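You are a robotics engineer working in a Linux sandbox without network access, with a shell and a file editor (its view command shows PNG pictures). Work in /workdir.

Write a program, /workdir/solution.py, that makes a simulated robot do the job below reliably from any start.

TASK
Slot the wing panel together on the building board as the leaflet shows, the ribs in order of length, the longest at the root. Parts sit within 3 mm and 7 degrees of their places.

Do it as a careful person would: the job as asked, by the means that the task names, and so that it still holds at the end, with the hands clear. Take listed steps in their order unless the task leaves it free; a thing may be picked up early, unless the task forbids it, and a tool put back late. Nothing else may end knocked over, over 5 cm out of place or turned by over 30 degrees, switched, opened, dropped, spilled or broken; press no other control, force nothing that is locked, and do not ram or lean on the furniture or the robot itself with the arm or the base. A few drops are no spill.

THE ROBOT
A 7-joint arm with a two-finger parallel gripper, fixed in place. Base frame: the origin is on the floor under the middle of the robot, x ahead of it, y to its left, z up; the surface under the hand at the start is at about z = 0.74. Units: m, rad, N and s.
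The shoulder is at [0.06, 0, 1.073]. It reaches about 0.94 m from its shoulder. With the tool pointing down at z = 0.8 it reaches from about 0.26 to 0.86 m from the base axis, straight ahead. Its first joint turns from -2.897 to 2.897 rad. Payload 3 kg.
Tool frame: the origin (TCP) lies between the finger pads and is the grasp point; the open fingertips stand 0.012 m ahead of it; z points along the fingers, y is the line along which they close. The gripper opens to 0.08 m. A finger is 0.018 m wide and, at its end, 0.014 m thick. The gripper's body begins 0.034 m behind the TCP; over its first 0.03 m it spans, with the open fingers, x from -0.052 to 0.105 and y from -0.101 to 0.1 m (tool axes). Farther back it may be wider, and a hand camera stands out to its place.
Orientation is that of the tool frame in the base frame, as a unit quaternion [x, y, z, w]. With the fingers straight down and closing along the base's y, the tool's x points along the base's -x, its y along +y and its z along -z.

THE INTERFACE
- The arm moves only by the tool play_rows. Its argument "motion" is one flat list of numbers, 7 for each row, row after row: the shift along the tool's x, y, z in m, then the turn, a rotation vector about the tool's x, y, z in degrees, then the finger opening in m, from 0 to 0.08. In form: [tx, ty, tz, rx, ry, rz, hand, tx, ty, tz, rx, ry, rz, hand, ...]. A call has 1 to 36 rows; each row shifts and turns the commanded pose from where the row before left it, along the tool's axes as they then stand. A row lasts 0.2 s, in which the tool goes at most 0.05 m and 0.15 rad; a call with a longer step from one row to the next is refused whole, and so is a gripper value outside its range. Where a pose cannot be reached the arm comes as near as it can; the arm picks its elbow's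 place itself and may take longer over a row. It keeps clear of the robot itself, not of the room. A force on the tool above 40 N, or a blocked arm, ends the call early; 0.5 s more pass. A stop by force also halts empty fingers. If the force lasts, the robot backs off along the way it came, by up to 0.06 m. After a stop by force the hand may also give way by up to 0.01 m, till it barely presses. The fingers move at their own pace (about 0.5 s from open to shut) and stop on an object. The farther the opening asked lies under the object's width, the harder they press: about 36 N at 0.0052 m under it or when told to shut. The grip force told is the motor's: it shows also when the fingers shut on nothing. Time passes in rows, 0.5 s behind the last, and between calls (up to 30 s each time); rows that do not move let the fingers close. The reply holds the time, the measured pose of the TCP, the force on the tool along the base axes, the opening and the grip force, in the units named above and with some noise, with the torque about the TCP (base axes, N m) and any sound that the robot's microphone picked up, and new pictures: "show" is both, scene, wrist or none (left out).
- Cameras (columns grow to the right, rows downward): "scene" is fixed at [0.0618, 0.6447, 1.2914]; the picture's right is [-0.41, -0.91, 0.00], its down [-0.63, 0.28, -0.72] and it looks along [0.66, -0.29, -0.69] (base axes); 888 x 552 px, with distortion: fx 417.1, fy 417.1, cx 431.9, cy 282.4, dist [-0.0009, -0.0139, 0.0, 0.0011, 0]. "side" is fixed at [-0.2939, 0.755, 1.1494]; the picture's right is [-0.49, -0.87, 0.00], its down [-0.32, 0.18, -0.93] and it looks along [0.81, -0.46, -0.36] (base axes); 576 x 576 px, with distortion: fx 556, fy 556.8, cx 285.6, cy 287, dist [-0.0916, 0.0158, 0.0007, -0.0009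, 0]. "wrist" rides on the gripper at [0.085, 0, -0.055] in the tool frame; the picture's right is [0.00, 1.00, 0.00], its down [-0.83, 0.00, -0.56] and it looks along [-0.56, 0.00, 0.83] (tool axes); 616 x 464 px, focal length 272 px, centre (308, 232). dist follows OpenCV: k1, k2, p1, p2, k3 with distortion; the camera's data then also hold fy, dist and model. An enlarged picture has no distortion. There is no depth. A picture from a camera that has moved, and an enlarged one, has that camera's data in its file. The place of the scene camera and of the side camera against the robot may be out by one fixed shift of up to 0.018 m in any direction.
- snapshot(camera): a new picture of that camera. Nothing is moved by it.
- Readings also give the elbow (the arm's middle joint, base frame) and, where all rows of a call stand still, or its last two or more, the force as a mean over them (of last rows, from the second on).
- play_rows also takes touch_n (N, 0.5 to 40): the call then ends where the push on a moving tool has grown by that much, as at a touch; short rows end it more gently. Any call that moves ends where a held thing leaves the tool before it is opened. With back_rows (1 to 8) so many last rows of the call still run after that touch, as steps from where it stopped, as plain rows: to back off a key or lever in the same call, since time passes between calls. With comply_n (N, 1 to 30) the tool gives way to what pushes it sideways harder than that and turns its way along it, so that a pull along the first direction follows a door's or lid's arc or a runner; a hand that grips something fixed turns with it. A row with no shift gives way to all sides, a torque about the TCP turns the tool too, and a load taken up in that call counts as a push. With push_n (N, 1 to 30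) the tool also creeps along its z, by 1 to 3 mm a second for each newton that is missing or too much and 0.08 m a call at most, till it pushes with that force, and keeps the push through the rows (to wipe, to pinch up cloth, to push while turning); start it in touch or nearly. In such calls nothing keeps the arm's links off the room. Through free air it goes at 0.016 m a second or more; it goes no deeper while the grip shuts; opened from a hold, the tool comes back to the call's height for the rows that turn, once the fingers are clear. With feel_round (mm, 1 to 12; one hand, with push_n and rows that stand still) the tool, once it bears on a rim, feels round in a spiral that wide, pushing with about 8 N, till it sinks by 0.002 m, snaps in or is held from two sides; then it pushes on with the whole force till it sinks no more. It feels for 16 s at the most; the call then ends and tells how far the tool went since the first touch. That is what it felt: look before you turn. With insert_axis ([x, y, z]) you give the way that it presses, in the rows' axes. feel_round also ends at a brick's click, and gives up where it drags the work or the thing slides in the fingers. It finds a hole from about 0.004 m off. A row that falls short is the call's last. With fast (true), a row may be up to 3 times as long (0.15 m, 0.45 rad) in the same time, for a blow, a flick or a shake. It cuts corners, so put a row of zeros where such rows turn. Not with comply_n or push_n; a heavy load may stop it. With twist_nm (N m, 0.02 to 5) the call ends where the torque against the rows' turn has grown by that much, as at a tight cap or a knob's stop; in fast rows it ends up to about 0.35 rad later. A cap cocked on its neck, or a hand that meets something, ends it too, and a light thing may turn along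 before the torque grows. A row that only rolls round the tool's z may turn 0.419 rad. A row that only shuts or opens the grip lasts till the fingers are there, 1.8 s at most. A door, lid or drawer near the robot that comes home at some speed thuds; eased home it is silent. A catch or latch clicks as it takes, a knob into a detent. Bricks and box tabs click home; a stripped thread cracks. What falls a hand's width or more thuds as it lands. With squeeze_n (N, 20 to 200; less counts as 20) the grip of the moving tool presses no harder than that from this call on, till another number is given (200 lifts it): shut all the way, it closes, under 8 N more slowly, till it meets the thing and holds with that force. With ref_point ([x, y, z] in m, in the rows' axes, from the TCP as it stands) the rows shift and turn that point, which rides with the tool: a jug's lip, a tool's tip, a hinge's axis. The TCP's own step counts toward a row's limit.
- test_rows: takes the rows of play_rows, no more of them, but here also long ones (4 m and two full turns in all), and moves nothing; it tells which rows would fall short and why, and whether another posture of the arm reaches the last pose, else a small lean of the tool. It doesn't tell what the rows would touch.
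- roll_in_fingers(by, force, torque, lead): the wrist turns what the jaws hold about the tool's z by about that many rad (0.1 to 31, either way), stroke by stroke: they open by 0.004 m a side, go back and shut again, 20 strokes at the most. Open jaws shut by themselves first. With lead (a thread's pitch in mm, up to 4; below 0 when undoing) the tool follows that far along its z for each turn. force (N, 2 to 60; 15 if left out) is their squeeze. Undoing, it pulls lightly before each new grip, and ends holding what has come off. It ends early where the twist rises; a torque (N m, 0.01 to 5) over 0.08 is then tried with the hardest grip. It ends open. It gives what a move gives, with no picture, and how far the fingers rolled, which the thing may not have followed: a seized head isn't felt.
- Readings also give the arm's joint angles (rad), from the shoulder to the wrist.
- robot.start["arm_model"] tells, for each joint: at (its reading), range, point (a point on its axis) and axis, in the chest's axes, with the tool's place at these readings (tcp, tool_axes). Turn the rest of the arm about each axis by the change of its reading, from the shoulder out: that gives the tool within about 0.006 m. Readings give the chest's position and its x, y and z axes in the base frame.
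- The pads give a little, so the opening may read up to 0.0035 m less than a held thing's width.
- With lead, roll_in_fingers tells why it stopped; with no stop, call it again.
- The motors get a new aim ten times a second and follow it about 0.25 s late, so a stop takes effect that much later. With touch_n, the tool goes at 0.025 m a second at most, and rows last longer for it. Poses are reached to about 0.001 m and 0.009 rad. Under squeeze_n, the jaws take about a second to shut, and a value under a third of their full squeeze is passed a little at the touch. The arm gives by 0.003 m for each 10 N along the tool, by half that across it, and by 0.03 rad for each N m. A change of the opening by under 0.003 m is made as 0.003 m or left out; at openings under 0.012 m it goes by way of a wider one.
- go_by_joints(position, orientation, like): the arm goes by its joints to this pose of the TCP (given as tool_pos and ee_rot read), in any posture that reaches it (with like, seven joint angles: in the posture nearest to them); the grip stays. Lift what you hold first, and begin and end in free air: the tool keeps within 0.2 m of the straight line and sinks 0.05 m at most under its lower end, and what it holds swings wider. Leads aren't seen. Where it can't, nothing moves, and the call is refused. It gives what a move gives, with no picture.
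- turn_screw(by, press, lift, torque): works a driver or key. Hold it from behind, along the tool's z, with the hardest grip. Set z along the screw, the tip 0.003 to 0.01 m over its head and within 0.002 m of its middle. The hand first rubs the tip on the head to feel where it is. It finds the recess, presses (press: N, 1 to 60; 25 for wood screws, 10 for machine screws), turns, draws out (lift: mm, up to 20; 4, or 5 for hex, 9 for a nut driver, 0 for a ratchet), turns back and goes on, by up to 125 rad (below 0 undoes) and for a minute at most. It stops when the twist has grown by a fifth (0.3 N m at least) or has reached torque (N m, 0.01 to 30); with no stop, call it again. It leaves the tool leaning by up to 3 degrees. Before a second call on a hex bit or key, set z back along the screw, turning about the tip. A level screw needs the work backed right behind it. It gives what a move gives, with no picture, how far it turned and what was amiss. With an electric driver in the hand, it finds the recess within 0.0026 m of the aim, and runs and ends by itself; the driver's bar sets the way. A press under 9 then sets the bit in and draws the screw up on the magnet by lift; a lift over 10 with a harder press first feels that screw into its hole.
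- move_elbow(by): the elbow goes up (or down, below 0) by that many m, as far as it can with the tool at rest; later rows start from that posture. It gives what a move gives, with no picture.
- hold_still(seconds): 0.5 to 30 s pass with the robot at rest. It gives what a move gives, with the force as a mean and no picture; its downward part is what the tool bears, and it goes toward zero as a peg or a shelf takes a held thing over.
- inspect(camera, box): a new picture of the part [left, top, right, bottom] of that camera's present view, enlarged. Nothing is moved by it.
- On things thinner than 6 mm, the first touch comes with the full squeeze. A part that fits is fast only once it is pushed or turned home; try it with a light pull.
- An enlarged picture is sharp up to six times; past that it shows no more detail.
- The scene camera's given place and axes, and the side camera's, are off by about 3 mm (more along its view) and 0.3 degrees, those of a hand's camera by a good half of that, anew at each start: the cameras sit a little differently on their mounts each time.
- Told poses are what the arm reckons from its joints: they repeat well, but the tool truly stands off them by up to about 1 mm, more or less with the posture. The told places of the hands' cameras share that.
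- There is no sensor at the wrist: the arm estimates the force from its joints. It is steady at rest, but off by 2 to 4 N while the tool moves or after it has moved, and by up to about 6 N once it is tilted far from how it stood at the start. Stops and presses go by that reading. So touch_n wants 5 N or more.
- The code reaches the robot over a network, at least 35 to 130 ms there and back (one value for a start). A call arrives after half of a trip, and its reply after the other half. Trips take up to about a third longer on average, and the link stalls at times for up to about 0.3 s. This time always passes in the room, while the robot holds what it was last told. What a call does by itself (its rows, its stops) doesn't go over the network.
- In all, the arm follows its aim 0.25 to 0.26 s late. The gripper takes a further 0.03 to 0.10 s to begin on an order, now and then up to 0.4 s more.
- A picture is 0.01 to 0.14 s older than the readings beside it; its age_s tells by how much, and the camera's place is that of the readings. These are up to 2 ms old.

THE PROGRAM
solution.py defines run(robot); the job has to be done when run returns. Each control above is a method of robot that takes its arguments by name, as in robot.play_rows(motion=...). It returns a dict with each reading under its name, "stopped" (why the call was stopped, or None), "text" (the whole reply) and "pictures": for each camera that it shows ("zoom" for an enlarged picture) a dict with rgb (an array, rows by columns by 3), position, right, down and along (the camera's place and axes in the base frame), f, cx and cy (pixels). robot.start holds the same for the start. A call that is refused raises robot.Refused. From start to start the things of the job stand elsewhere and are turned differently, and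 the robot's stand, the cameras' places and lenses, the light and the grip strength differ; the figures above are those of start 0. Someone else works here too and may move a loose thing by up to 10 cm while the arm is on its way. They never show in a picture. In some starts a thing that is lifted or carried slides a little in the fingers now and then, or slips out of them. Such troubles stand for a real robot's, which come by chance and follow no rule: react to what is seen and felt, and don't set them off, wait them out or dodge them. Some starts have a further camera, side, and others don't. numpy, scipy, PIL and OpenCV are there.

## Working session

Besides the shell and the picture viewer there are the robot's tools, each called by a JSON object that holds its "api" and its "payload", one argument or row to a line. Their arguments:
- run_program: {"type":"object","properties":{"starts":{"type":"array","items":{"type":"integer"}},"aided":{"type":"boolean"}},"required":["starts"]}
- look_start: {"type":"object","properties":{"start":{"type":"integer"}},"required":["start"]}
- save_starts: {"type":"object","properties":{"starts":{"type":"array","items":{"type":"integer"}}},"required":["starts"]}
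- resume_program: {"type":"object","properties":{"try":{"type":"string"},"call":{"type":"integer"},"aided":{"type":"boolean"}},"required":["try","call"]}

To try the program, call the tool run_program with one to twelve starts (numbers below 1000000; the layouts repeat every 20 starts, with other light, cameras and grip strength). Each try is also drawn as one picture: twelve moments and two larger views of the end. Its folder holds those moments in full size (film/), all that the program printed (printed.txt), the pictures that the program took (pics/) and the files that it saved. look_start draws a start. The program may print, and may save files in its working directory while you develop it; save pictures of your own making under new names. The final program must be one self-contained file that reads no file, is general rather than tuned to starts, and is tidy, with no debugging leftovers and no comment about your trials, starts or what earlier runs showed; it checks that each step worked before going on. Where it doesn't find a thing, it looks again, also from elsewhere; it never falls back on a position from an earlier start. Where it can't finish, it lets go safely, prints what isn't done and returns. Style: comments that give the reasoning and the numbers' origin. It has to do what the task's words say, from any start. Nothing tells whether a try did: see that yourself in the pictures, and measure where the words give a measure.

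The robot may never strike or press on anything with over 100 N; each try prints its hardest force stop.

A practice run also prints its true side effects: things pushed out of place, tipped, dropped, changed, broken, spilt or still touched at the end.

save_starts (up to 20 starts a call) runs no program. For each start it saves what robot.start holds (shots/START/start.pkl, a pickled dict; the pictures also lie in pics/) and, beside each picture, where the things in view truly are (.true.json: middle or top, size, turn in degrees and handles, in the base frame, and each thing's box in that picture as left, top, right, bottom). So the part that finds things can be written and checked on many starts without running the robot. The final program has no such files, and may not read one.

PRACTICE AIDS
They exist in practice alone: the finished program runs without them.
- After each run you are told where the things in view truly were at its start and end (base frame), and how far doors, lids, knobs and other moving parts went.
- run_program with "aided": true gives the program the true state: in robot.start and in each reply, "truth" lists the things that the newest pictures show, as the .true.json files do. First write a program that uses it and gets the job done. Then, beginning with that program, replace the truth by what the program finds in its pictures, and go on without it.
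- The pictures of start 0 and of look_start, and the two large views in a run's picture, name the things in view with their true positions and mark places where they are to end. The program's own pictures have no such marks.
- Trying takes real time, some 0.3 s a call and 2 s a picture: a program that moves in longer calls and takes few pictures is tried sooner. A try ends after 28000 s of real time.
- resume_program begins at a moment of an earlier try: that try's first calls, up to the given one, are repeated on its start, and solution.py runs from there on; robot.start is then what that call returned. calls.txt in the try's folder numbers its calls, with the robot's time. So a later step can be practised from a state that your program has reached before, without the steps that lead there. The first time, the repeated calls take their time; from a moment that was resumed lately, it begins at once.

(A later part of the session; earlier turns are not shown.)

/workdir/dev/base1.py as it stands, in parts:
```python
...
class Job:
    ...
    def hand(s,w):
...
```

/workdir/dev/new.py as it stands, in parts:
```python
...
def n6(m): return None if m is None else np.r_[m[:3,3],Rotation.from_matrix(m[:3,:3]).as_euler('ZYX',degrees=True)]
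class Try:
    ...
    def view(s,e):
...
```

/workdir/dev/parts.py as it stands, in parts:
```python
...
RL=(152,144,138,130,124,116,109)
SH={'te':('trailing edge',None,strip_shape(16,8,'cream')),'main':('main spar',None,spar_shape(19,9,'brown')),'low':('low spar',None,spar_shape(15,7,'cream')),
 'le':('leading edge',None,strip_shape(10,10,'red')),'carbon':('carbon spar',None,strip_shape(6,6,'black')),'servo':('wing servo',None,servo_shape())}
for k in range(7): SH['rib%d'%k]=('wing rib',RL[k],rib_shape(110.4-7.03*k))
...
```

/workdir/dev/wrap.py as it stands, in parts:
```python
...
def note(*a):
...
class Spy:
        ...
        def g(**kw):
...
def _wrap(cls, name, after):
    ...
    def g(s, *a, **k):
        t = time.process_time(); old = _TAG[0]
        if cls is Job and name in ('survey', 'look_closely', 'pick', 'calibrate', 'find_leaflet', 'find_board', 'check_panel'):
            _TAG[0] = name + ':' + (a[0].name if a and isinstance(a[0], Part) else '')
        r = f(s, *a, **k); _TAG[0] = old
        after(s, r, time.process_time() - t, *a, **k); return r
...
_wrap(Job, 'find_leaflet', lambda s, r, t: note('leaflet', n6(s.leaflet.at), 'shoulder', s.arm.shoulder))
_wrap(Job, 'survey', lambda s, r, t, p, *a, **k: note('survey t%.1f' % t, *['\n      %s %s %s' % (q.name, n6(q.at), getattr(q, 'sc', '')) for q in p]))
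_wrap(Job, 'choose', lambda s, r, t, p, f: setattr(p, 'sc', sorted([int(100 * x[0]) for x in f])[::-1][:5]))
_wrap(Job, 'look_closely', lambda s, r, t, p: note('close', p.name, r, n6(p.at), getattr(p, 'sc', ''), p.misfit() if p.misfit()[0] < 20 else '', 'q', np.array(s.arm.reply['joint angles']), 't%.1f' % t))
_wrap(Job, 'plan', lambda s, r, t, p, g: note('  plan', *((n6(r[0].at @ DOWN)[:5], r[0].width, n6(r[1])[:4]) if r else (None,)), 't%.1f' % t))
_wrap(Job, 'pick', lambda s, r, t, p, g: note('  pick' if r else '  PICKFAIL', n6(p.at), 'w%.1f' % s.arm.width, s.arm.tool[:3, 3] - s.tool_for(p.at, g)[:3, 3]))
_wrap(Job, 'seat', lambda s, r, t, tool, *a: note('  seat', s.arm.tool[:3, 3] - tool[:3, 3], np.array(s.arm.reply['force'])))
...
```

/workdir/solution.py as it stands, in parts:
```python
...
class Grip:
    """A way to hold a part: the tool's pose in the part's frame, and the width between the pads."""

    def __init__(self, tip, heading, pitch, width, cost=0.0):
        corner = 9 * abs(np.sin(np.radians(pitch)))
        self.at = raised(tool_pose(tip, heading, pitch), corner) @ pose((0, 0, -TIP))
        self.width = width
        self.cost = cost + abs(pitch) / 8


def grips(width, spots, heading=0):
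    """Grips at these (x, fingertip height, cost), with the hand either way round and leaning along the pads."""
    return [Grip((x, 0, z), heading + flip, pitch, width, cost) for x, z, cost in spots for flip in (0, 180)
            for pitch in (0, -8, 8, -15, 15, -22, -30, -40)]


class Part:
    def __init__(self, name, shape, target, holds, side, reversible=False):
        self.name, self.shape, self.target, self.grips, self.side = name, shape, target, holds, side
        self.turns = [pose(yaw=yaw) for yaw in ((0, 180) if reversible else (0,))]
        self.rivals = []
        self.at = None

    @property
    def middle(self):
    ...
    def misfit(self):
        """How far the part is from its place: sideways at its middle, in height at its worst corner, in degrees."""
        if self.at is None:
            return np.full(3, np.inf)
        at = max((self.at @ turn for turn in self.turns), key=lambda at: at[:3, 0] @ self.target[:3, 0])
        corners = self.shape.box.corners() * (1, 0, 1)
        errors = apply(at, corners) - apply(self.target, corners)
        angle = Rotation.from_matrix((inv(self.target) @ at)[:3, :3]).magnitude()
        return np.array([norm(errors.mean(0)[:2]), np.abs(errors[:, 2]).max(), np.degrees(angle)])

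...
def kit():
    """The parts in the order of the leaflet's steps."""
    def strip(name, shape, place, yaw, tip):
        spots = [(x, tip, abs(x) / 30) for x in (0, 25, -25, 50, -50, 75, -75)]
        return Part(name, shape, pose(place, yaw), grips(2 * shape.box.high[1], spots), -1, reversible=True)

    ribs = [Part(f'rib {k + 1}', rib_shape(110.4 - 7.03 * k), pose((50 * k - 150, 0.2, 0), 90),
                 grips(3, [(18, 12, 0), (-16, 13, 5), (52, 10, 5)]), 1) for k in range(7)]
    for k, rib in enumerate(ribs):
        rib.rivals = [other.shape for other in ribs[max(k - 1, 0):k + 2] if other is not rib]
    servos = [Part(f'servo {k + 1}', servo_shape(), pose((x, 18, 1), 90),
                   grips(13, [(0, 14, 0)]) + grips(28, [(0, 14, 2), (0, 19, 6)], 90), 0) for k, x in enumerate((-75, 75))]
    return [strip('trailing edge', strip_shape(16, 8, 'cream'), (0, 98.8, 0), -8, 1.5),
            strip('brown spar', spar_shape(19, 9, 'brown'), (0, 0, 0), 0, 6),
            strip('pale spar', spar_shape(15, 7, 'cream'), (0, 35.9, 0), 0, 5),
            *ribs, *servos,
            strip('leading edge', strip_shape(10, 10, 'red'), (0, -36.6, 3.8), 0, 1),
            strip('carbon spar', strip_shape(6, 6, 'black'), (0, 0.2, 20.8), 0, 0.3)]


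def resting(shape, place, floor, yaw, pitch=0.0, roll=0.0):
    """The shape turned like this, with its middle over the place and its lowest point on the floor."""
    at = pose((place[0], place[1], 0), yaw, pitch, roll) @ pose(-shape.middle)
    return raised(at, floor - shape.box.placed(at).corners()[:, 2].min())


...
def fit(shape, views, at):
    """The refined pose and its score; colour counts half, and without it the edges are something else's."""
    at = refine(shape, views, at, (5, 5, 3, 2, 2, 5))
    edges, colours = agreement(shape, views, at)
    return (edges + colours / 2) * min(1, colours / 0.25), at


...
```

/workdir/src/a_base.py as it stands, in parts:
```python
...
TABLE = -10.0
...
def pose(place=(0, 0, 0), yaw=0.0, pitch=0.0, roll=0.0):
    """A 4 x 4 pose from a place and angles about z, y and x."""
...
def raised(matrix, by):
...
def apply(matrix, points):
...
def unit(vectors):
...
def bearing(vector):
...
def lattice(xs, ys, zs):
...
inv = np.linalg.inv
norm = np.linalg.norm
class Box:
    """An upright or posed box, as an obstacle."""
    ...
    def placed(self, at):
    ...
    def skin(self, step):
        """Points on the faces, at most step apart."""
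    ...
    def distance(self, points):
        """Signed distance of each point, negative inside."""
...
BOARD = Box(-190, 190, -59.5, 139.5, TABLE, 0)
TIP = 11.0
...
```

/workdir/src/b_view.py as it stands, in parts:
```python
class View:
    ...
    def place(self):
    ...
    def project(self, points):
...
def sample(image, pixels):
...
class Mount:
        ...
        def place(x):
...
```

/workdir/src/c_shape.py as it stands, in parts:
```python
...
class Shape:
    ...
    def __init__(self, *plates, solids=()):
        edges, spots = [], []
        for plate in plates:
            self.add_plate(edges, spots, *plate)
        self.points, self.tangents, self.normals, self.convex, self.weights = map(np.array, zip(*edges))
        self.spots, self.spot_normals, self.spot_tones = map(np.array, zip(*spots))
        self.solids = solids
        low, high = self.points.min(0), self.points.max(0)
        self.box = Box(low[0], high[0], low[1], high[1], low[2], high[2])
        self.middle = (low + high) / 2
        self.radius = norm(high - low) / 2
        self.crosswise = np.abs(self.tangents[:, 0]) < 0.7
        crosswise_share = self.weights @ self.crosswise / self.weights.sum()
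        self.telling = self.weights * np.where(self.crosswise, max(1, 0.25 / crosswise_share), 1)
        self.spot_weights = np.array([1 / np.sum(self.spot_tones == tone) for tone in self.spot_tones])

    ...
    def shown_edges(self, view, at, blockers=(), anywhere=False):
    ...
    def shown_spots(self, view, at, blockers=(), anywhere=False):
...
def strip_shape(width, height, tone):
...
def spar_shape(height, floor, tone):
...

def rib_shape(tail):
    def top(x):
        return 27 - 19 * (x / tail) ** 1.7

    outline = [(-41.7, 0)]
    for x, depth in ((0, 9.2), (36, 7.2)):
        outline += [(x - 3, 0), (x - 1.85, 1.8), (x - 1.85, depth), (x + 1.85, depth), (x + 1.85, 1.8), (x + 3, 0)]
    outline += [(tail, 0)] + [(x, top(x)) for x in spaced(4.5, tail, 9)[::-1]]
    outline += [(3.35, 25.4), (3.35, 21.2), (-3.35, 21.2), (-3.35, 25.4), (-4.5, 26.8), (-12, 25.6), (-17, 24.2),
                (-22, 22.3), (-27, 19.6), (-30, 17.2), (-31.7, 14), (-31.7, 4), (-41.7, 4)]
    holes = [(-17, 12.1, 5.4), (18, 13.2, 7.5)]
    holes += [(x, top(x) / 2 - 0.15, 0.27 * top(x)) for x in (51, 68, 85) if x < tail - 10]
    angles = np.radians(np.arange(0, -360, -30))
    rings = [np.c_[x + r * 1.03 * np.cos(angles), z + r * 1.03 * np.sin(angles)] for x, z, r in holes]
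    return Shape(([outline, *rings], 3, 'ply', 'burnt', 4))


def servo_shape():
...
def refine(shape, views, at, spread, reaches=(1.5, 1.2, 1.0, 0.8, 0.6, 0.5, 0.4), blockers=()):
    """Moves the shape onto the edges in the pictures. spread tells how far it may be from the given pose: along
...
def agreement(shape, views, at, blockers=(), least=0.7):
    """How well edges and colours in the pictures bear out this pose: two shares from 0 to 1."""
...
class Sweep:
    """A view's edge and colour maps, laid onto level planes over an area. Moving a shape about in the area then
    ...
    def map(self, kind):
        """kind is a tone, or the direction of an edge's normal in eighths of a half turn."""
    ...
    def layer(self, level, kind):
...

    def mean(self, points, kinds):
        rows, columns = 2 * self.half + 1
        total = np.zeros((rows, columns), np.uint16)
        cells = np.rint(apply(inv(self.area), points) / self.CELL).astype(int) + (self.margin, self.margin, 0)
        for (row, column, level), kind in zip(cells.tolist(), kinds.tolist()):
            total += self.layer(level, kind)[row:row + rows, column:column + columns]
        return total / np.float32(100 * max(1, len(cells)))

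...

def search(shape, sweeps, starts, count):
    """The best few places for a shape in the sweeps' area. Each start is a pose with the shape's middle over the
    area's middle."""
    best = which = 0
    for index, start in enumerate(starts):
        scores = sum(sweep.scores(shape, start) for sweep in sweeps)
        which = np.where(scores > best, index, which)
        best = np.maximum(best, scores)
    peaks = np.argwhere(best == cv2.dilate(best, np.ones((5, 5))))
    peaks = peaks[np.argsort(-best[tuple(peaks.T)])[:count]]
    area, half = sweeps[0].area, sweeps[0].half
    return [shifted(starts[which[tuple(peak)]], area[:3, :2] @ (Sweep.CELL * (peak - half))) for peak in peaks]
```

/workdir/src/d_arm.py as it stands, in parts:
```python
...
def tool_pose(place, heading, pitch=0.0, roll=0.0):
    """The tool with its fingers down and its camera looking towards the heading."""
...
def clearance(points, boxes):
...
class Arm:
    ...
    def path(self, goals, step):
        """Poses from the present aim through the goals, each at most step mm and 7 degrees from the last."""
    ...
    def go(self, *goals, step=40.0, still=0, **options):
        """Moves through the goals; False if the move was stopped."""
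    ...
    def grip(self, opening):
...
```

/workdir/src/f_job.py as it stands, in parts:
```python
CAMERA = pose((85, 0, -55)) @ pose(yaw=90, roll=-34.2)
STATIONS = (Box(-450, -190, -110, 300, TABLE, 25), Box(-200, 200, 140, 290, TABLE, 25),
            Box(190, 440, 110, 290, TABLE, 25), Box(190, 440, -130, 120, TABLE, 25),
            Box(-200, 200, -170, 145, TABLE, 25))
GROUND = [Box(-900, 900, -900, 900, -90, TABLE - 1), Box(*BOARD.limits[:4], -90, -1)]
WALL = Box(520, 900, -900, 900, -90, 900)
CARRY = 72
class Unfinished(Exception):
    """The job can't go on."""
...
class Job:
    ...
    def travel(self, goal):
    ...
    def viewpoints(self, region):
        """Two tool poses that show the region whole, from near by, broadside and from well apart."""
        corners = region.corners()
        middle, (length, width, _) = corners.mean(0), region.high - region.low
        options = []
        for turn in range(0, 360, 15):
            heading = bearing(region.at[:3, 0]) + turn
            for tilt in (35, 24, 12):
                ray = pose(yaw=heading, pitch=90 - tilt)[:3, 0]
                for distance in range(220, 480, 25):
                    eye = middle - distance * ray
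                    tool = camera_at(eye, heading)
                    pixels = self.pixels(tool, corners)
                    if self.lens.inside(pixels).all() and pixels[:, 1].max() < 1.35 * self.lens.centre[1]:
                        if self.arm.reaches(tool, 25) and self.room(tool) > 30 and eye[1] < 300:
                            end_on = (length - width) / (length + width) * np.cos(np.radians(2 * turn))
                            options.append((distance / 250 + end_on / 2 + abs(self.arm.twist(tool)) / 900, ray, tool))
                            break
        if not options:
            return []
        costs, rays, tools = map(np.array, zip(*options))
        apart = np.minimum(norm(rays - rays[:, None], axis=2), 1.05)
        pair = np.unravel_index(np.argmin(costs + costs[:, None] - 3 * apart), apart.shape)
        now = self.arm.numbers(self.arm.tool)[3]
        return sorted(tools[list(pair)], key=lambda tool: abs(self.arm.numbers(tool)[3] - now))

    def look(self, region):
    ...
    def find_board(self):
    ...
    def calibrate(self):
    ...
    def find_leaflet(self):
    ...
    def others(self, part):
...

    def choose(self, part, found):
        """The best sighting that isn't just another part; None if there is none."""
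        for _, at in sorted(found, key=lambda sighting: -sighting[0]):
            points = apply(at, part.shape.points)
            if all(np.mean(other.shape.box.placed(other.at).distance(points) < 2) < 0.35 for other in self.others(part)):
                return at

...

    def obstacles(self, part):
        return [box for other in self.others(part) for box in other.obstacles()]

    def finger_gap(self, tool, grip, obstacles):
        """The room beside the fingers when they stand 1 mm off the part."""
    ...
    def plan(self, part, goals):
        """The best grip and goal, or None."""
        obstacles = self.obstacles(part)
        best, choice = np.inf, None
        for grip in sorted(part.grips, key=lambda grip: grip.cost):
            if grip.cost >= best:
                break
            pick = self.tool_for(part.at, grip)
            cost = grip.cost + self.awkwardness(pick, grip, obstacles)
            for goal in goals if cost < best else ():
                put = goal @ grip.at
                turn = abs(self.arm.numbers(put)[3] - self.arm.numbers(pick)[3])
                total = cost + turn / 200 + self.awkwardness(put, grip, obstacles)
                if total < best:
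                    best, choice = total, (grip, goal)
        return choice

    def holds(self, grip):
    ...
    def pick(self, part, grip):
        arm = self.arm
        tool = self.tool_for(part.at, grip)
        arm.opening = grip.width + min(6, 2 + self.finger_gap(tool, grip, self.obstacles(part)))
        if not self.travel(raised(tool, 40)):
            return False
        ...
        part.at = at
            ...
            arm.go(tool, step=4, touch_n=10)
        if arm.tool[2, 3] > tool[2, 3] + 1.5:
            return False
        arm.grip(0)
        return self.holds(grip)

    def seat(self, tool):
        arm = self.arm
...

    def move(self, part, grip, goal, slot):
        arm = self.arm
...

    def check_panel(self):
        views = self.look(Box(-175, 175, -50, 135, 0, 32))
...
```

View /tmp/m.png

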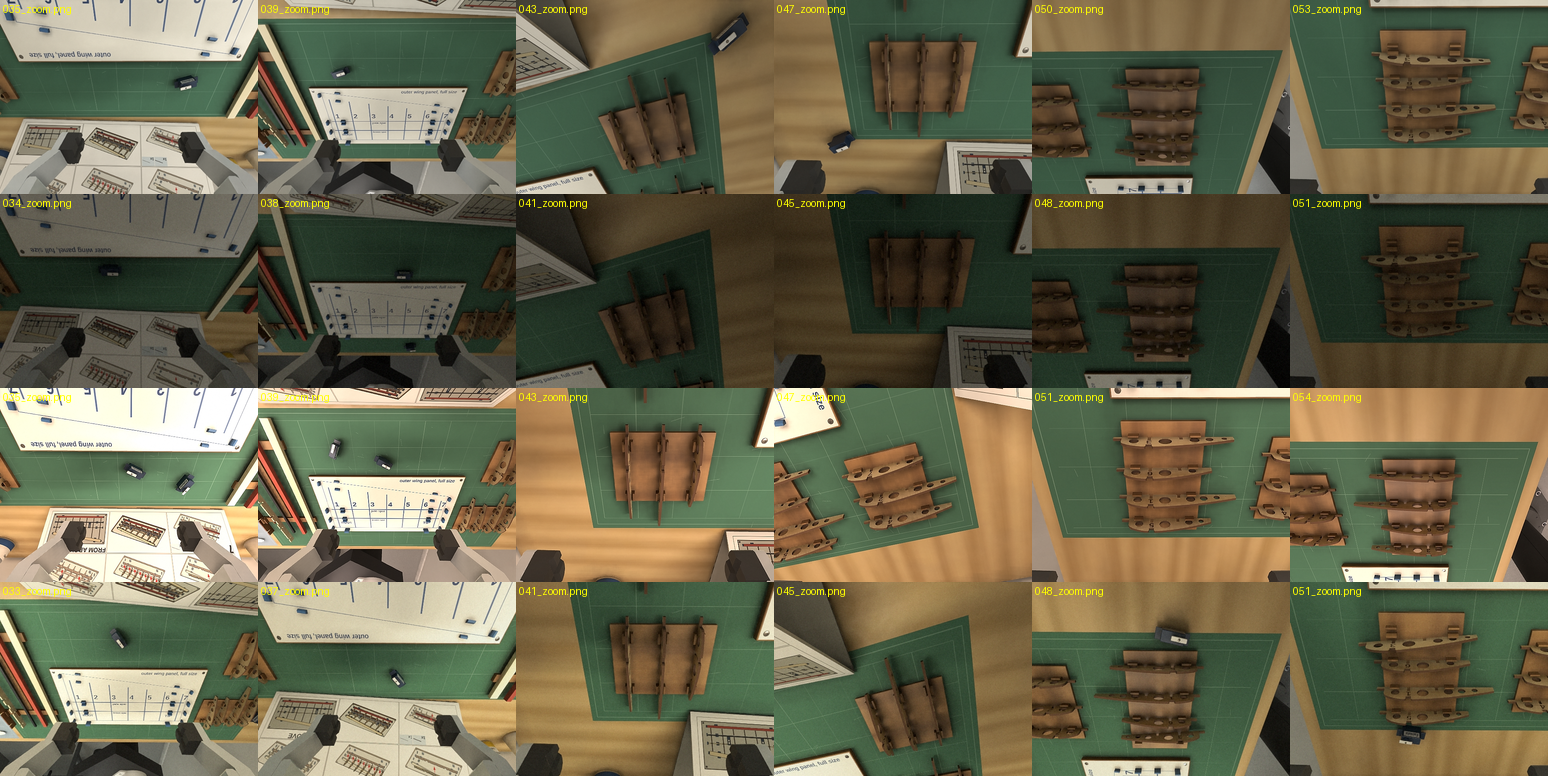

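```bash
cd /workdir && python3 - <<'EOF'
p='src/c_shape.py';s=open(p).read()
a=s.index("    def mean(self, points, kinds):");b=s.index("def search(")
s=s[:a]+'''    def probes(self, shape, at):
        """Points of the shape, each with the map to look it up in: 100 on edges and 50 on faces, so that colour
        counts half."""
        def some(weights, count):
            return np.searchsorted(np.cumsum(weights), (np.arange(count) + 0.5) / count * weights.sum())

        edges = some(shape.shown_edges(self.view, at, anywhere=True) * shape.telling, 100)
        spots = some(shape.shown_spots(self.view, at, anywhere=True) * shape.spot_weights, 50)
        points = apply(at, shape.points[edges])
        runs = self.view.project(points + shape.tangents[edges] @ at[:3, :3].T) - self.view.project(points)
        kinds = np.rint((bearing(runs.T) + 90) / 22.5).astype(int) % 8
        return np.vstack([shape.points[edges], shape.spots[spots]]), kinds.tolist() + shape.spot_tones[spots].tolist()

    def scores(self, shape, at):
        """The score of the shape at every shift of this pose over the area."""
        points, kinds = self.probes(shape, at)
        rows, columns = 2 * self.half + 1
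        total = np.zeros((rows, columns), np.uint16)
        cells = np.rint(apply(inv(self.area) @ at, points) / self.CELL).astype(int) + (self.margin, self.margin, 0)
        for (row, column, level), kind in zip(cells.tolist(), kinds):
            total += self.layer(level, kind)[row:row + rows, column:column + columns]
        return np.float32(total)

    def scores_of(self, shape, at, poses):
        """The scores of the shape at many poses near this one."""
        points, kinds = self.probes(shape, at)
        pixels = self.view.project(points @ poses[:, :3, :3].transpose(0, 2, 1) + poses[:, None, :3, 3])
        return sum(sample(self.map(kind), pixels[:, [k == kind for k in kinds]]).sum(1) for kind in set(kinds))


'''+s[b:]
s=s.replace("np.ones((5, 5))))","np.ones((7, 7))))")
s=s.replace("        self.radius = norm(high - low) / 2\n","        self.radius = norm(high - low) / 2\n        self.step = min(np.degrees(2 / self.radius), 10)\n")
s+='''

def in_depth(shape, sweeps, at, eye):
    """The best of the poses that look much like this one from the eye: nearer or farther, with the ends swung
    along the line of sight, and rolled."""
    middle = apply(at, shape.middle)
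    ray = unit(middle - eye)
    depth, swing, roll = lattice(np.arange(-24, 25, 2), shape.step * np.arange(-14, 15, 1.4), np.arange(-20, 21, 10)).T
    turns = (Rotation.from_rotvec(np.outer(swing, unit(np.cross(ray, at[:3, 0]))), degrees=True)
             * Rotation.from_rotvec(np.outer(roll, at[:3, 0]), degrees=True))
    poses = np.tile(at, (len(depth), 1, 1))
    poses[:, :3, :3] = turns.as_matrix() @ at[:3, :3]
    poses[:, :3, 3] = middle + np.outer(depth, ray) - poses[:, :3, :3] @ shape.middle
    return poses[np.argmax(sum(sweep.scores_of(shape, at, poses) for sweep in sweeps))]
'''
open(p,'w').write(s)
EOF
cat > src/e_parts.py <<'EOF'


class Grip:
    """A way to hold a part: the tool's pose in the part's frame, and the width between the pads."""

    def __init__(self, tip, heading, pitch, width, cost, lying=0):
        corner = 9 * abs(np.sin(np.radians(pitch)))
        self.at = pose(roll=-lying) @ raised(tool_pose(tip, heading, pitch), corner) @ pose((0, 0, -TIP))
        self.width = width
        self.cost = cost + abs(pitch) / 8
        self.by_edges = lying != 0


PITCHES = (0, -8, 8, -15, 15, -22, -30, -40)


def face_grips(width, spots, heading=0):
    """Grips at these (x, fingertip height, cost), with the hand either way round and leaning along the pads."""
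    return [Grip((x, 0, z), heading + flip, pitch, width, cost)
            for x, z, cost in spots for flip in (0, 180) for pitch in PITCHES]


def edge_grips(spots):
    """Grips on a 3 mm plate that lies on either face, at these (x, the plate's height there, cost)."""
    return [Grip((x, -np.sign(lying) * height / 2, -1), flip, pitch, height, cost, lying)
            for x, height, cost in spots for lying in (90, -90) for flip in (0, 180) for pitch in PITCHES[:5]]


class Part:
    def __init__(self, name, shape, target, grips, side, yaws=(0,), rolls=(0,)):
        self.name, self.shape, self.target, self.grips, self.side = name, shape, target, grips, side
        self.goals = [target @ pose(yaw=yaw) for yaw in yaws]
        self.rolls = [pose(shape.middle, roll=roll) @ pose(-shape.middle) for roll in rolls]
        self.family = [self]
        self.at = None

    @property
    def middle(self):
        return apply(self.at, self.shape.middle)

    def right_way_up(self, at):
        return max((at @ roll for roll in self.rolls), key=lambda at: at[2, 2])

    def obstacles(self):
        at = self.target if self.seated() else self.at
        return [box.placed(at) for box in self.shape.solids or [self.shape.box]]

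    def misfit(self):
        """How far the part is from its place: sideways at its middle, in height at its worst corner, in degrees."""
        if self.at is None:
            return np.full(3, np.inf)
        goal = max(self.goals, key=lambda goal: goal[:3, 0] @ self.at[:3, 0])
        corners = self.shape.box.corners() * (1, 0, 1)
        errors = apply(self.at, corners) - apply(goal, corners)
        angle = Rotation.from_matrix((inv(goal) @ self.at)[:3, :3]).magnitude()
        return np.array([norm(errors.mean(0)[:2]), np.abs(errors[:, 2]).max(), np.degrees(angle)])

    def seated(self, limits=(1.8, 1.6, 6)):
        return bool((self.misfit() < limits).all())


def kit():
    """The parts in the order of the leaflet's steps."""
    along = [(x, abs(x) / 30) for x in (0, 25, -25, 50, -50, 75, -75)]

    def strip(name, shape, place, yaw, tip, rolls):
        grips = face_grips(2 * shape.box.high[1], [(x, tip, cost) for x, cost in along])
        return Part(name, shape, pose(place, yaw), grips, -1, (0, 180), rolls)

    def spar(name, shape, place, tip):
        spots = [(x, z, cost + extra) for x, cost in along for z, extra in ((tip, 0), (11.5, 6))]
        grips = face_grips(3, spots) + edge_grips([(x, shape.box.high[2], abs(x) / 30) for x in (25, -25, 0, 100, -100)])
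        return Part(name, shape, pose(place), grips, -1, (0, 180))

    def rib(k):
        tail = 110.4 - 7.03 * k
        grips = face_grips(3, [(18, 12, 0), (18, 15, 3), (-16, 13, 5), (52, 10, 5)])
        grips += edge_grips([(0, 27, 0), (-14, 26.5, 3)] + [(x, rib_height(x - 9, tail), x / 9) for x in (18, 34, 52)])
        return Part(f'rib {k + 1}', rib_shape(tail), pose((50 * k - 150, 0.2, 0), 90), grips, 1)

    def servo(k):
        grips = face_grips(13, [(0, 14, 0)]) + face_grips(28, [(0, 14, 2), (0, 19, 6)], 90)
        return Part(f'servo {k + 1}', servo_shape(), pose((150 * k - 75, 18, 1), 90), grips, 0)

    ribs = [rib(k) for k in range(7)]
    for part in ribs:
        part.family = ribs
    return [strip('trailing edge', strip_shape(16, 8, 'cream'), (0, 98.8, 0), -8, 1.5, (0, 180)),
            spar('brown spar', spar_shape(19, 9, 'brown'), (0, 0, 0), 6),
            spar('pale spar', spar_shape(15, 7, 'cream'), (0, 35.9, 0), 5),
            *ribs, servo(0), servo(1),
            strip('leading edge', strip_shape(10, 10, 'red'), (0, -36.6, 3.8), 0, 1, (0, 90, 180, 270)),
            strip('carbon spar', strip_shape(6, 6, 'black'), (0, 0.2, 20.8), 0, 0.3, (0, 90, 180, 270))]


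def centred(shape, place, yaw, pitch=0.0, roll=0.0):
    return pose(place, yaw, pitch, roll) @ pose(-shape.middle)


def resting(shape, place, floor, yaw, pitch=0.0, roll=0.0):
    """The shape turned like this, with its middle over the place and its lowest point on the floor."""
    at = centred(shape, (place[0], place[1], 0), yaw, pitch, roll)
    return raised(at, floor - shape.box.placed(at).corners()[:, 2].min())


def fit(shape, views, at):
    """The refined pose and its score; colour counts half, and without it the edges are something else's."""
    at = refine(shape, views, at, (5, 5, 3, 2, 2, 5))
    edges, colours = agreement(shape, views, at)
    return (edges + colours / 2) * min(1, colours / 0.2), at


def sightings(part, views, poses):
    """(score, pose, part) wherever the part shows near these poses; of the ribs, the length that fits best."""
    found = []
    for start in poses:
        score, at = fit(part.shape, views, start)
        if score > 0.5 and not any(np.abs(at - seen).max() < 0.5 for _, seen, _ in found):
            rivals = [(*fit(other.shape, views, at), other) for other in part.family if other is not part]
            found.append(max([(score, at, part), *rivals], key=lambda sighting: sighting[0]))
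    return found


def tumbled(part, sweeps, yaws):
    """Sightings of a part that may lie in any way. Each view alone tells where it could be in that picture; both
    together then tell how far off and how slanted."""
    shape, middle = part.shape, sweeps[0].area[:2, 3]
    starts = [centred(shape, (*middle, height), yaw, pitch * shape.step, roll) for yaw in yaws for height in (-3, 18)
              for pitch in (0, -6, 6) for roll in ((0, 30, -30, 90) if len(part.rolls) > 1 else range(-120, 121, 30))]
    poses = []
    for sweep in sweeps:
        for at in search(shape, [sweep], starts, 12):
            poses.append(in_depth(shape, sweeps, in_depth(shape, sweeps, at, sweep.view.place), sweep.view.place))
    return sightings(part, [sweep.view for sweep in sweeps], poses)
EOF
python3 - <<'EOF'
p='/workdir/src/c_shape.py';s=open(p).read()
s=s.replace('''def rib_shape(tail):
    def top(x):
        return 27 - 19 * (x / tail) ** 1.7

''','''def rib_height(x, tail):
    return 27 - 19 * (x / tail) ** 1.7


def rib_shape(tail):
''').replace("top(x)","rib_height(x, tail)")
open(p,'w').write(s)
p='/workdir/src/f_job.py';s=open(p).read()
a=s.index("STATIONS =");b=s.index("GROUND =")
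s=s[:a]+'''STATIONS = [Box(-length, length, -width, width, TABLE, 25, pose((x, y, 0), yaw)) for x, y, yaw, length, width in (
    (-320, 95, 90, 205, 130), (0, 215, 0, 200, 75), (315, 195, 90, 100, 115), (315, -10, 90, 120, 115), (0, -95, 0, 200, 75))]
'''+s[b:]
s=s.replace("        middle, (length, width, _) = corners.mean(0), region.high - region.low\n","        middle = corners.mean(0)\n")
s=s.replace('''                            end_on = (length - width) / (length + width) * np.cos(np.radians(2 * turn))
                            options.append((distance / 250 + end_on / 2 + ''','''                            end_on = np.cos(np.radians(turn)) ** 2
                            options.append((distance / 250 + 2 * end_on + ''')
a=s.index("    def choose(");b=s.index("    def obstacles(")
s=s[:a]+'''    def best(self, part, found):
        """The score and pose of the best sighting of this part that isn't just another part."""
        for score, at, seen in sorted(found, key=lambda sighting: -sighting[0]):
            points = apply(at, part.shape.points)
            if seen is part and all(np.mean(other.shape.box.placed(other.at).distance(points) < 1) < 0.5
                                    for other in self.others(part)):
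                return score, part.right_way_up(at)
        return 0, None

    def sweeps(self, region, half, margin):
        middle = region.corners().mean(0)
        area = pose(middle * (1, 1, 0), bearing(region.at[:3, 0]))
        return [Sweep(view, area, half, margin) for view in self.look(region)]

    def standing(self, part, sweeps, yaws):
        """Sightings of the part upright on the table or a rack, or of a strip with one end off its rack."""
        rests = [(TABLE, 0), (-3, 0)] + [(TABLE, tilt) for tilt in (-1.7, 1.7) if part.shape.radius > 100]
        starts = [resting(part.shape, sweeps[0].area[:2, 3], floor, yaw, tilt) for yaw in yaws for floor, tilt in rests]
        return sightings(part, [sweep.view for sweep in sweeps], search(part.shape, sweeps, starts, 6))

    def survey(self):
        found = []
        for station in STATIONS:
            wanted = [part for part in self.parts if part.side in (0, np.sign(station.at[0, 3]))]
            sweeps = self.sweeps(station, station.high[:2], max(part.shape.radius for part in wanted))
            for part in wanted if sweeps else ():
                found += self.standing(part, sweeps, np.arange(*((80, 100) if part.side else (0, 360)), part.shape.step))
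        for score, at, seen in sorted(found, key=lambda sighting: -sighting[0]):
            for part in self.parts:
                if part.at is None and score > 0.65 and (part is seen or part.side == seen.side == 0):
                    part.at = self.best(part, [(score, at, part)])[1]

    def around(self, part, margin):
        """The box round the part, level and along it, with this margin."""
        frame = pose(part.middle * (1, 1, 0), bearing(part.at[:3, 0]))
        corners = apply(inv(frame), part.shape.box.placed(part.at).corners())
        low, high = corners.min(0) - (margin, margin, 2), corners.max(0) + (margin, margin, 8)
        return Box(*np.c_[low, high].ravel(), frame)

    def look_closely(self, part):
        """Looks at the part where it is thought to be; returns the best score and pose."""
        shape = part.shape
        sweeps = self.sweeps(self.around(part, 18), (14, 14), shape.radius)
        if not sweeps:
            return 0, None
        views = [sweep.view for sweep in sweeps]
        yaw, pitch, roll = Rotation.from_matrix(part.at[:3, :3]).as_euler('ZYX', degrees=True)
        starts = [centred(shape, part.middle + (0, 0, up), yaw + turn * shape.step, pitch + tilt * shape.step, roll)
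                  for turn in range(-4, 5) for up, tilt in ((0, 0), (3, 0), (-3, 0), (7, 0), (3, 2), (3, -2))]
        poses = search(shape, sweeps, starts, 3)
        poses += [in_depth(shape, sweeps, at, sweep.view.place)
                  for sweep in sweeps for at in search(shape, [sweep], starts[::6], 2)]
        return self.best(part, sightings(part, views, poses))

    def look_widely(self, part, region, half, yaws):
        """Looks for the part in any pose, then closely at the best guess; returns the score and pose."""
        sweeps = self.sweeps(region, half, part.shape.radius)
        if not sweeps:
            return 0, None
        every_yaw = np.arange(0, 360 / len(part.goals), part.shape.step)
        score, at = self.best(part, self.standing(part, sweeps, every_yaw) + tumbled(part, sweeps, yaws))
        if at is None:
            return 0, None
        part.at = at
        return self.look_closely(part)

    def searches(self, part):
        """Results of ever wider looks for the part."""
        step, last = part.shape.step, np.zeros(3)
        every_yaw = np.arange(0, 360 / len(part.goals), 1.5 * step)
        if part.at is not None:
            last, yaw = part.middle, bearing(part.at[:3, 0])
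            near, wide = self.around(part, 55), self.around(part, 110)
            if not part.dropped:
                yield self.look_closely(part)
            yield self.look_widely(part, near, (55, 55), yaw + 1.5 * step * np.arange(-14, 15))
            yield self.look_widely(part, wide, (110, 110), every_yaw)
        for station in sorted([*STATIONS, BOARD], key=lambda station: station.distance(last)):
            yield self.look_widely(part, station, (station.high - station.low)[:2] / 2, every_yaw)

    def find(self, part):
        best, part_at = 0.6, None
        for tries, (score, at) in enumerate(self.searches(part)):
            if score > best:
                best, part_at = score, at
            if best > 0.8 - 0.03 * tries:
                break
        part.at, part.dropped = part_at, False
        if part.at is None:
            raise Unfinished(f'the {part.name} was not found')

    def tool_for(self, at, grip):
        """The tool's pose for this grip on a part that lies so, or None if the hand would lie on its side."""
        tool = at @ grip.at
        numbers = self.arm.numbers(tool)
        if tool[2, 2] > -0.55 or abs(numbers[5]) > (50 if grip.by_edges else 36):
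            return None
        return tool_pose(numbers[:3], *numbers[3:5], np.clip(numbers[5], -22, 22) if grip.by_edges else 0)

'''+s[b:]
s=s.replace('''            pick = self.tool_for(part.at, grip)
            cost =''','''            pick = self.tool_for(part.at, grip)
            if pick is None:
                continue
            cost =''')
s=s.replace('''        arm.opening = grip.width + min(6, 2 + self.finger_gap(tool, grip, self.obstacles(part)))
''','''        slant = 26 * abs(tool[:3, 1] @ (part.at @ grip.at)[:3, 2])
        arm.opening = grip.width + min(6 + slant, 2 + self.finger_gap(tool, grip, self.obstacles(part)))
''')
s=s.replace('''        if arm.tool[2, 3] > tool[2, 3] + 1.5:
            return False
        arm.grip(0)
''','''        if arm.tool[2, 3] > tool[2, 3] + 1.5:
            return False
        if grip.by_edges:
            arm.go(tool @ pose((0, 0, 3)), step=1, touch_n=5)
        arm.grip(0)
''')
a=s.index("    def move(");b=s.index("    def check_panel(")
s=s[:a]+'''    def move(self, part, grip, goal, slot=False):
        """Takes the part to the goal; True if it got there in the hand."""
        arm, arrived = self.arm, False
        if self.pick(part, grip):
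            miss = (inv(arm.tool) @ part.at @ grip.at)[:3, 3]
            held = pose(miss * (1, 0, 1)) @ inv(grip.at)
            self.load = apply(held, part.shape.box.skin(20))
            put = goal @ inv(held)
            above = raised(put, max(34 - goal[2, 3], 15))
            arrived = (arm.go(raised(arm.tool, 20), step=10) and self.travel(raised(above, 5)) and arm.go(above)
                       and self.holds(grip))
            if arrived and slot:
                self.seat(put)
            elif self.holds(grip):
                arm.go(put if arrived else raised(arm.tool, -100), step=4, touch_n=8)
            part.dropped = not self.holds(grip)
            part.at = arm.tool @ held
            if part.dropped:
                part.at = raised(part.at, 8 - part.middle[2])
            self.load = np.zeros((0, 3))
        else:
            grip.cost += 3
        arm.grip(max(grip.width + 4, 8))
        arm.go(raised(arm.tool, 25), raised(arm.tool, max(30, CARRY - arm.tool[2, 3])), step=15)
        return arrived and not part.dropped

    def parking_places(self, part):
        long = part.shape.radius > 40
        places = [resting(part.shape, (x, y), TABLE, yaw) for x in (0, -70, 70, -140, 140)
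                  for y in ((-110,) if long else (185, -110)) for yaw in ((0, 180) if long else (90, 45, 135, 0, 180))]
        obstacles = [self.leaflet, *self.obstacles(part)]
        return [at for at in places if clearance(apply(at, part.shape.points), obstacles) > 30]

    def park(self, part):
        choice = self.plan(part, self.parking_places(part))
        if choice:
            self.move(part, *choice)
        return bool(choice)

    def stand_up(self, part):
        """Lays a plate over the board's near edge so that its lower edge tips down to the mat, and pushes that edge
        towards the board till the plate leans steeply enough to be gripped by its faces."""
        arm, shape, edge = self.arm, part.shape, BOARD.low[1]
        overhang = 0.42 * shape.box.high[2] + 3.8
        goals = [pose((x - np.cos(np.radians(yaw)) * shape.middle[0], edge - overhang, 1.5), yaw, 0, roll)
                 for x in (0, 10, -10, 20, -20, 30, -30) for yaw, roll in ((0, -90), (180, 90))]
        choice = self.plan(part, goals)
        if choice and self.move(part, *choice):
            goal = choice[1]
            x = apply(goal, shape.middle / 2)[0]
            start = tool_pose((x, edge - 45, TABLE + TIP), 90)
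            arm.opening = 0
            self.travel(raised(start, 12))
            arm.go(raised(start, -3), step=2, touch_n=5)
            height = min(arm.tool[2, 3], TABLE + TIP + 1) + 0.5
            arm.go(tool_pose((x, edge - 35, height), 90), tool_pose((x, edge - 9 - 6, height), 90), step=2, touch_n=12)
            arm.go(tool_pose((x, edge - 25, height + 3), 90), tool_pose((x, edge - 25, CARRY), 90), step=10)
            part.at = pose((goal[0, 3], edge - 5, TABLE), bearing(goal[:3, 0]), 0, -20 * goal[0, 0])
        return bool(choice)

    def fit_in(self, part):
        for attempt in range(10):
            self.find(part)
            if part.seated() or attempt > 4 and part.seated((2.6, 2.4, 7)):
                return
            choice = self.plan(part, part.goals)
            if choice:
                self.move(part, *choice, slot=True)
            elif not (self.stand_up(part) or self.park(part)):
                raise Unfinished(f'the {part.name} cannot be gripped where it lies')
        raise Unfinished(f'the {part.name} does not go into its place')

    def build(self):
        self.find_board()
        self.calibrate()
        self.find_leaflet()
        self.survey()
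        for part in self.parts:
            self.fit_in(part)
        self.check_panel()

'''+s[b:]
open(p,'w').write(s)
p='/workdir/src/e_parts.py';s=open(p).read()
s=s.replace("        self.at = None\n","        self.at = None\n        self.dropped = False\n")
open(p,'w').write(s)
p='/workdir/dev/wrap.py';s=open(p).read()
a=s.index("_wrap(Job, 'survey'");b=s.index("_wrap(Job, 'plan'")
s=s[:a]+'''_wrap(Job, 'survey', lambda s, r, t: note('survey t%.1f' % t, *['\\n      %s %s %s' % (q.name, n6(q.at), getattr(q, 'sc', '')) for q in s.parts]))
_wrap(Job, 'best', lambda s, r, t, p, f: setattr(p, 'sc', ['%d%s' % (100 * x[0], '' if x[2] is p else x[2].name[-2:]) for x in sorted(f, key=lambda x: -x[0])[:3]]))
_wrap(Job, 'look_closely', lambda s, r, t, p: note('close', p.name, r[0] > 0.8, '%d' % (100 * r[0]), n6(r[1]), *getattr(p, 'sc', ''), 'was', n6(p.at), 't%.1f' % t))
_wrap(Job, 'look_widely', lambda s, r, t, p, g, h, y: note('WIDE', p.name, g.corners().mean(0)[:2], h[0], '%d' % (100 * r[0]), 't%.1f' % t))
_wrap(Job, 'stand_up', lambda s, r, t, p: note('STAND', p.name, r))
'''+s[b:]
s=s.replace("'survey', 'look_closely',","'survey', 'look_closely', 'look_widely',").replace("s.tool_for(p.at, g)[:3, 3]","(p.at @ g.at)[:3, 3]")
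open(p,'w').write(s)
EOF
cat > /tmp/t10.py <<'EOF'
import sys;sys.path.insert(0,'/workdir/dev')
from new import *
P=kit()
for n in ('012_29','012_25'):
    t=Try(n);V=t.views('survey',0,50)
    S=[Sweep(v,pose((0,215,0)),(200,75),30) for v in V[2:4]];p=P[10]
    st=[resting(p.shape,(0,215),f,y) for y in np.arange(0,360,p.shape.step) for f in (-10,-3)]
    for at in search(p.shape,S,st,4):
        sc,a=fit(p.shape,V[2:4],at);print(n,n6(at),n6(a),np.round(100*np.array(agreement(p.shape,V[2:4],a))))
    t0=time.time();print([(round(s,2),n6(a)) for s,a,_ in tumbled(p,S,np.arange(0,360,1.5*p.shape.step))],time.time()-t0)
EOF
python3 /tmp/t10.py; grep -h " close " runs/012_*/log.txt | grep True | sed -E 's/.* close ([a-z]+).*\] \[([0-9]+)[],].*/\1 \2/' | grep -E '^[a-z]+ [0-9]+$' | sort -k1,1 -k2n | awk '{a[$1]=a[$1]" "$2} END{for(k in a) print k, substr(a[k],1,70)}'
```

```text
012_29 [ 69. 281.  -3.   0.   0.   0.] [ 68.7 282.1  -5.1  -0.   -0.3   1.2] [36. 42.]
012_29 [  84.   281.    -3.  -178.4    0.     0. ] [ 84.5 282.2  -5.4 179.9  -1.1  -1.6] [36. 39.]
012_29 [106.5 281.   -3.    0.    0.    0. ] [110.7 282.1  -4.7  -1.1  -3.5   2.7] [32. 38.]
012_29 [ 115.5  281.    -3.  -178.4    0.     0. ] [116.1 282.1  -4.1 178.9   4.6  -2.9] [30. 37.]
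[(np.float64(0.59), array([ 69.3, 297. ,   3.2, 179. ,  -0.5, -33.7])), (np.float64(0.51), array([131.1, 291. , -15.5, 170.9,   6.3, -20.5])), (np.float64(0.51), array([ 87.2, 296.9,   2.6,  -1.6,  -8.7,  34.1])), (np.float64(0.58), array([ 91.3, 296.6,   3.3,  -0.9,  -0.3,  33.4])), (np.float64(0.51), array([  93.8,  291.7,  -13.8, -171.4,  -10.7,  -23.1])), (np.float64(0.54), array([102.6, 281.5, -14.5,  -2.2,   3.5,   0.1])), (np.float64(0.52), array([109.4, 282.6, -17.8,  -0.3,  -0.9,   1.9])), (np.float64(0.53), array([172.4, 282.4, -34.8,  -0.9,  -8.5,   1.2])), (np.float64(0.55), array([148.6, 280.8, -16.9,  -4.2,  -5. ,   0.1])), (np.float64(0.58), array([ 84.4, 281.9, -16.7,  -0. ,  -2.8,  -0.1])), (np.float64(0.54), array([141.3, 281. , -17.1,  -3.3,  -3.4,  -0.1]))] 9.147860527038574
012_25 [  36.   162.5  -10.  -178.4    0.     0. ] [ 36.4 162.   -9.4 179.4   0.8   0.3] [47. 23.]
012_25 [ 22.5 162.5 -10.   -1.1   0.    0. ] [ 22.4 162.4  -9.7  -1.   -0.5   0.1] [29. 19.]
012_25 [ 63.  272.   -3.  177.3   0.    0. ] [ 61.9 271.   -4.1 176.6  -1.3   1.7] [25. 13.]
012_25 [ 54.  272.   -3.   -1.1   0.    0. ] [ 56.8 271.2  -4.5  -3.2   0.2  -1.9] [29. 12.]
[(np.float64(0.58), array([ 36.4, 162. ,  -9.4, 179.2,   0.7,   0.2]))] 8.501486778259277
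servo  80 104 106 107 107 107 108 108 108 108 108 108 109 109 110 111 111 11
brown  69 73 78 79 80 83 85 86 87 87 88 88 92 94 94 96 96 97 98 103 104 106 
rib  50 50 53 53 54 54 54 55 55 56 56 58 76 95 101 104 105 105 106 107 107
carbon  92 94 96 98 102 103 104 105 108 109 112
pale  64 73 79 79 79 80 82 83 85 86 86 86 86 87 88 89 89 91 95 96 96 97 99 
leading  87 94 104 104 105 113 114 118 119 123
trailing  82 82 84 89 96 98 100 102 103 105 105 106 106 107 108 110 113 114 115
```

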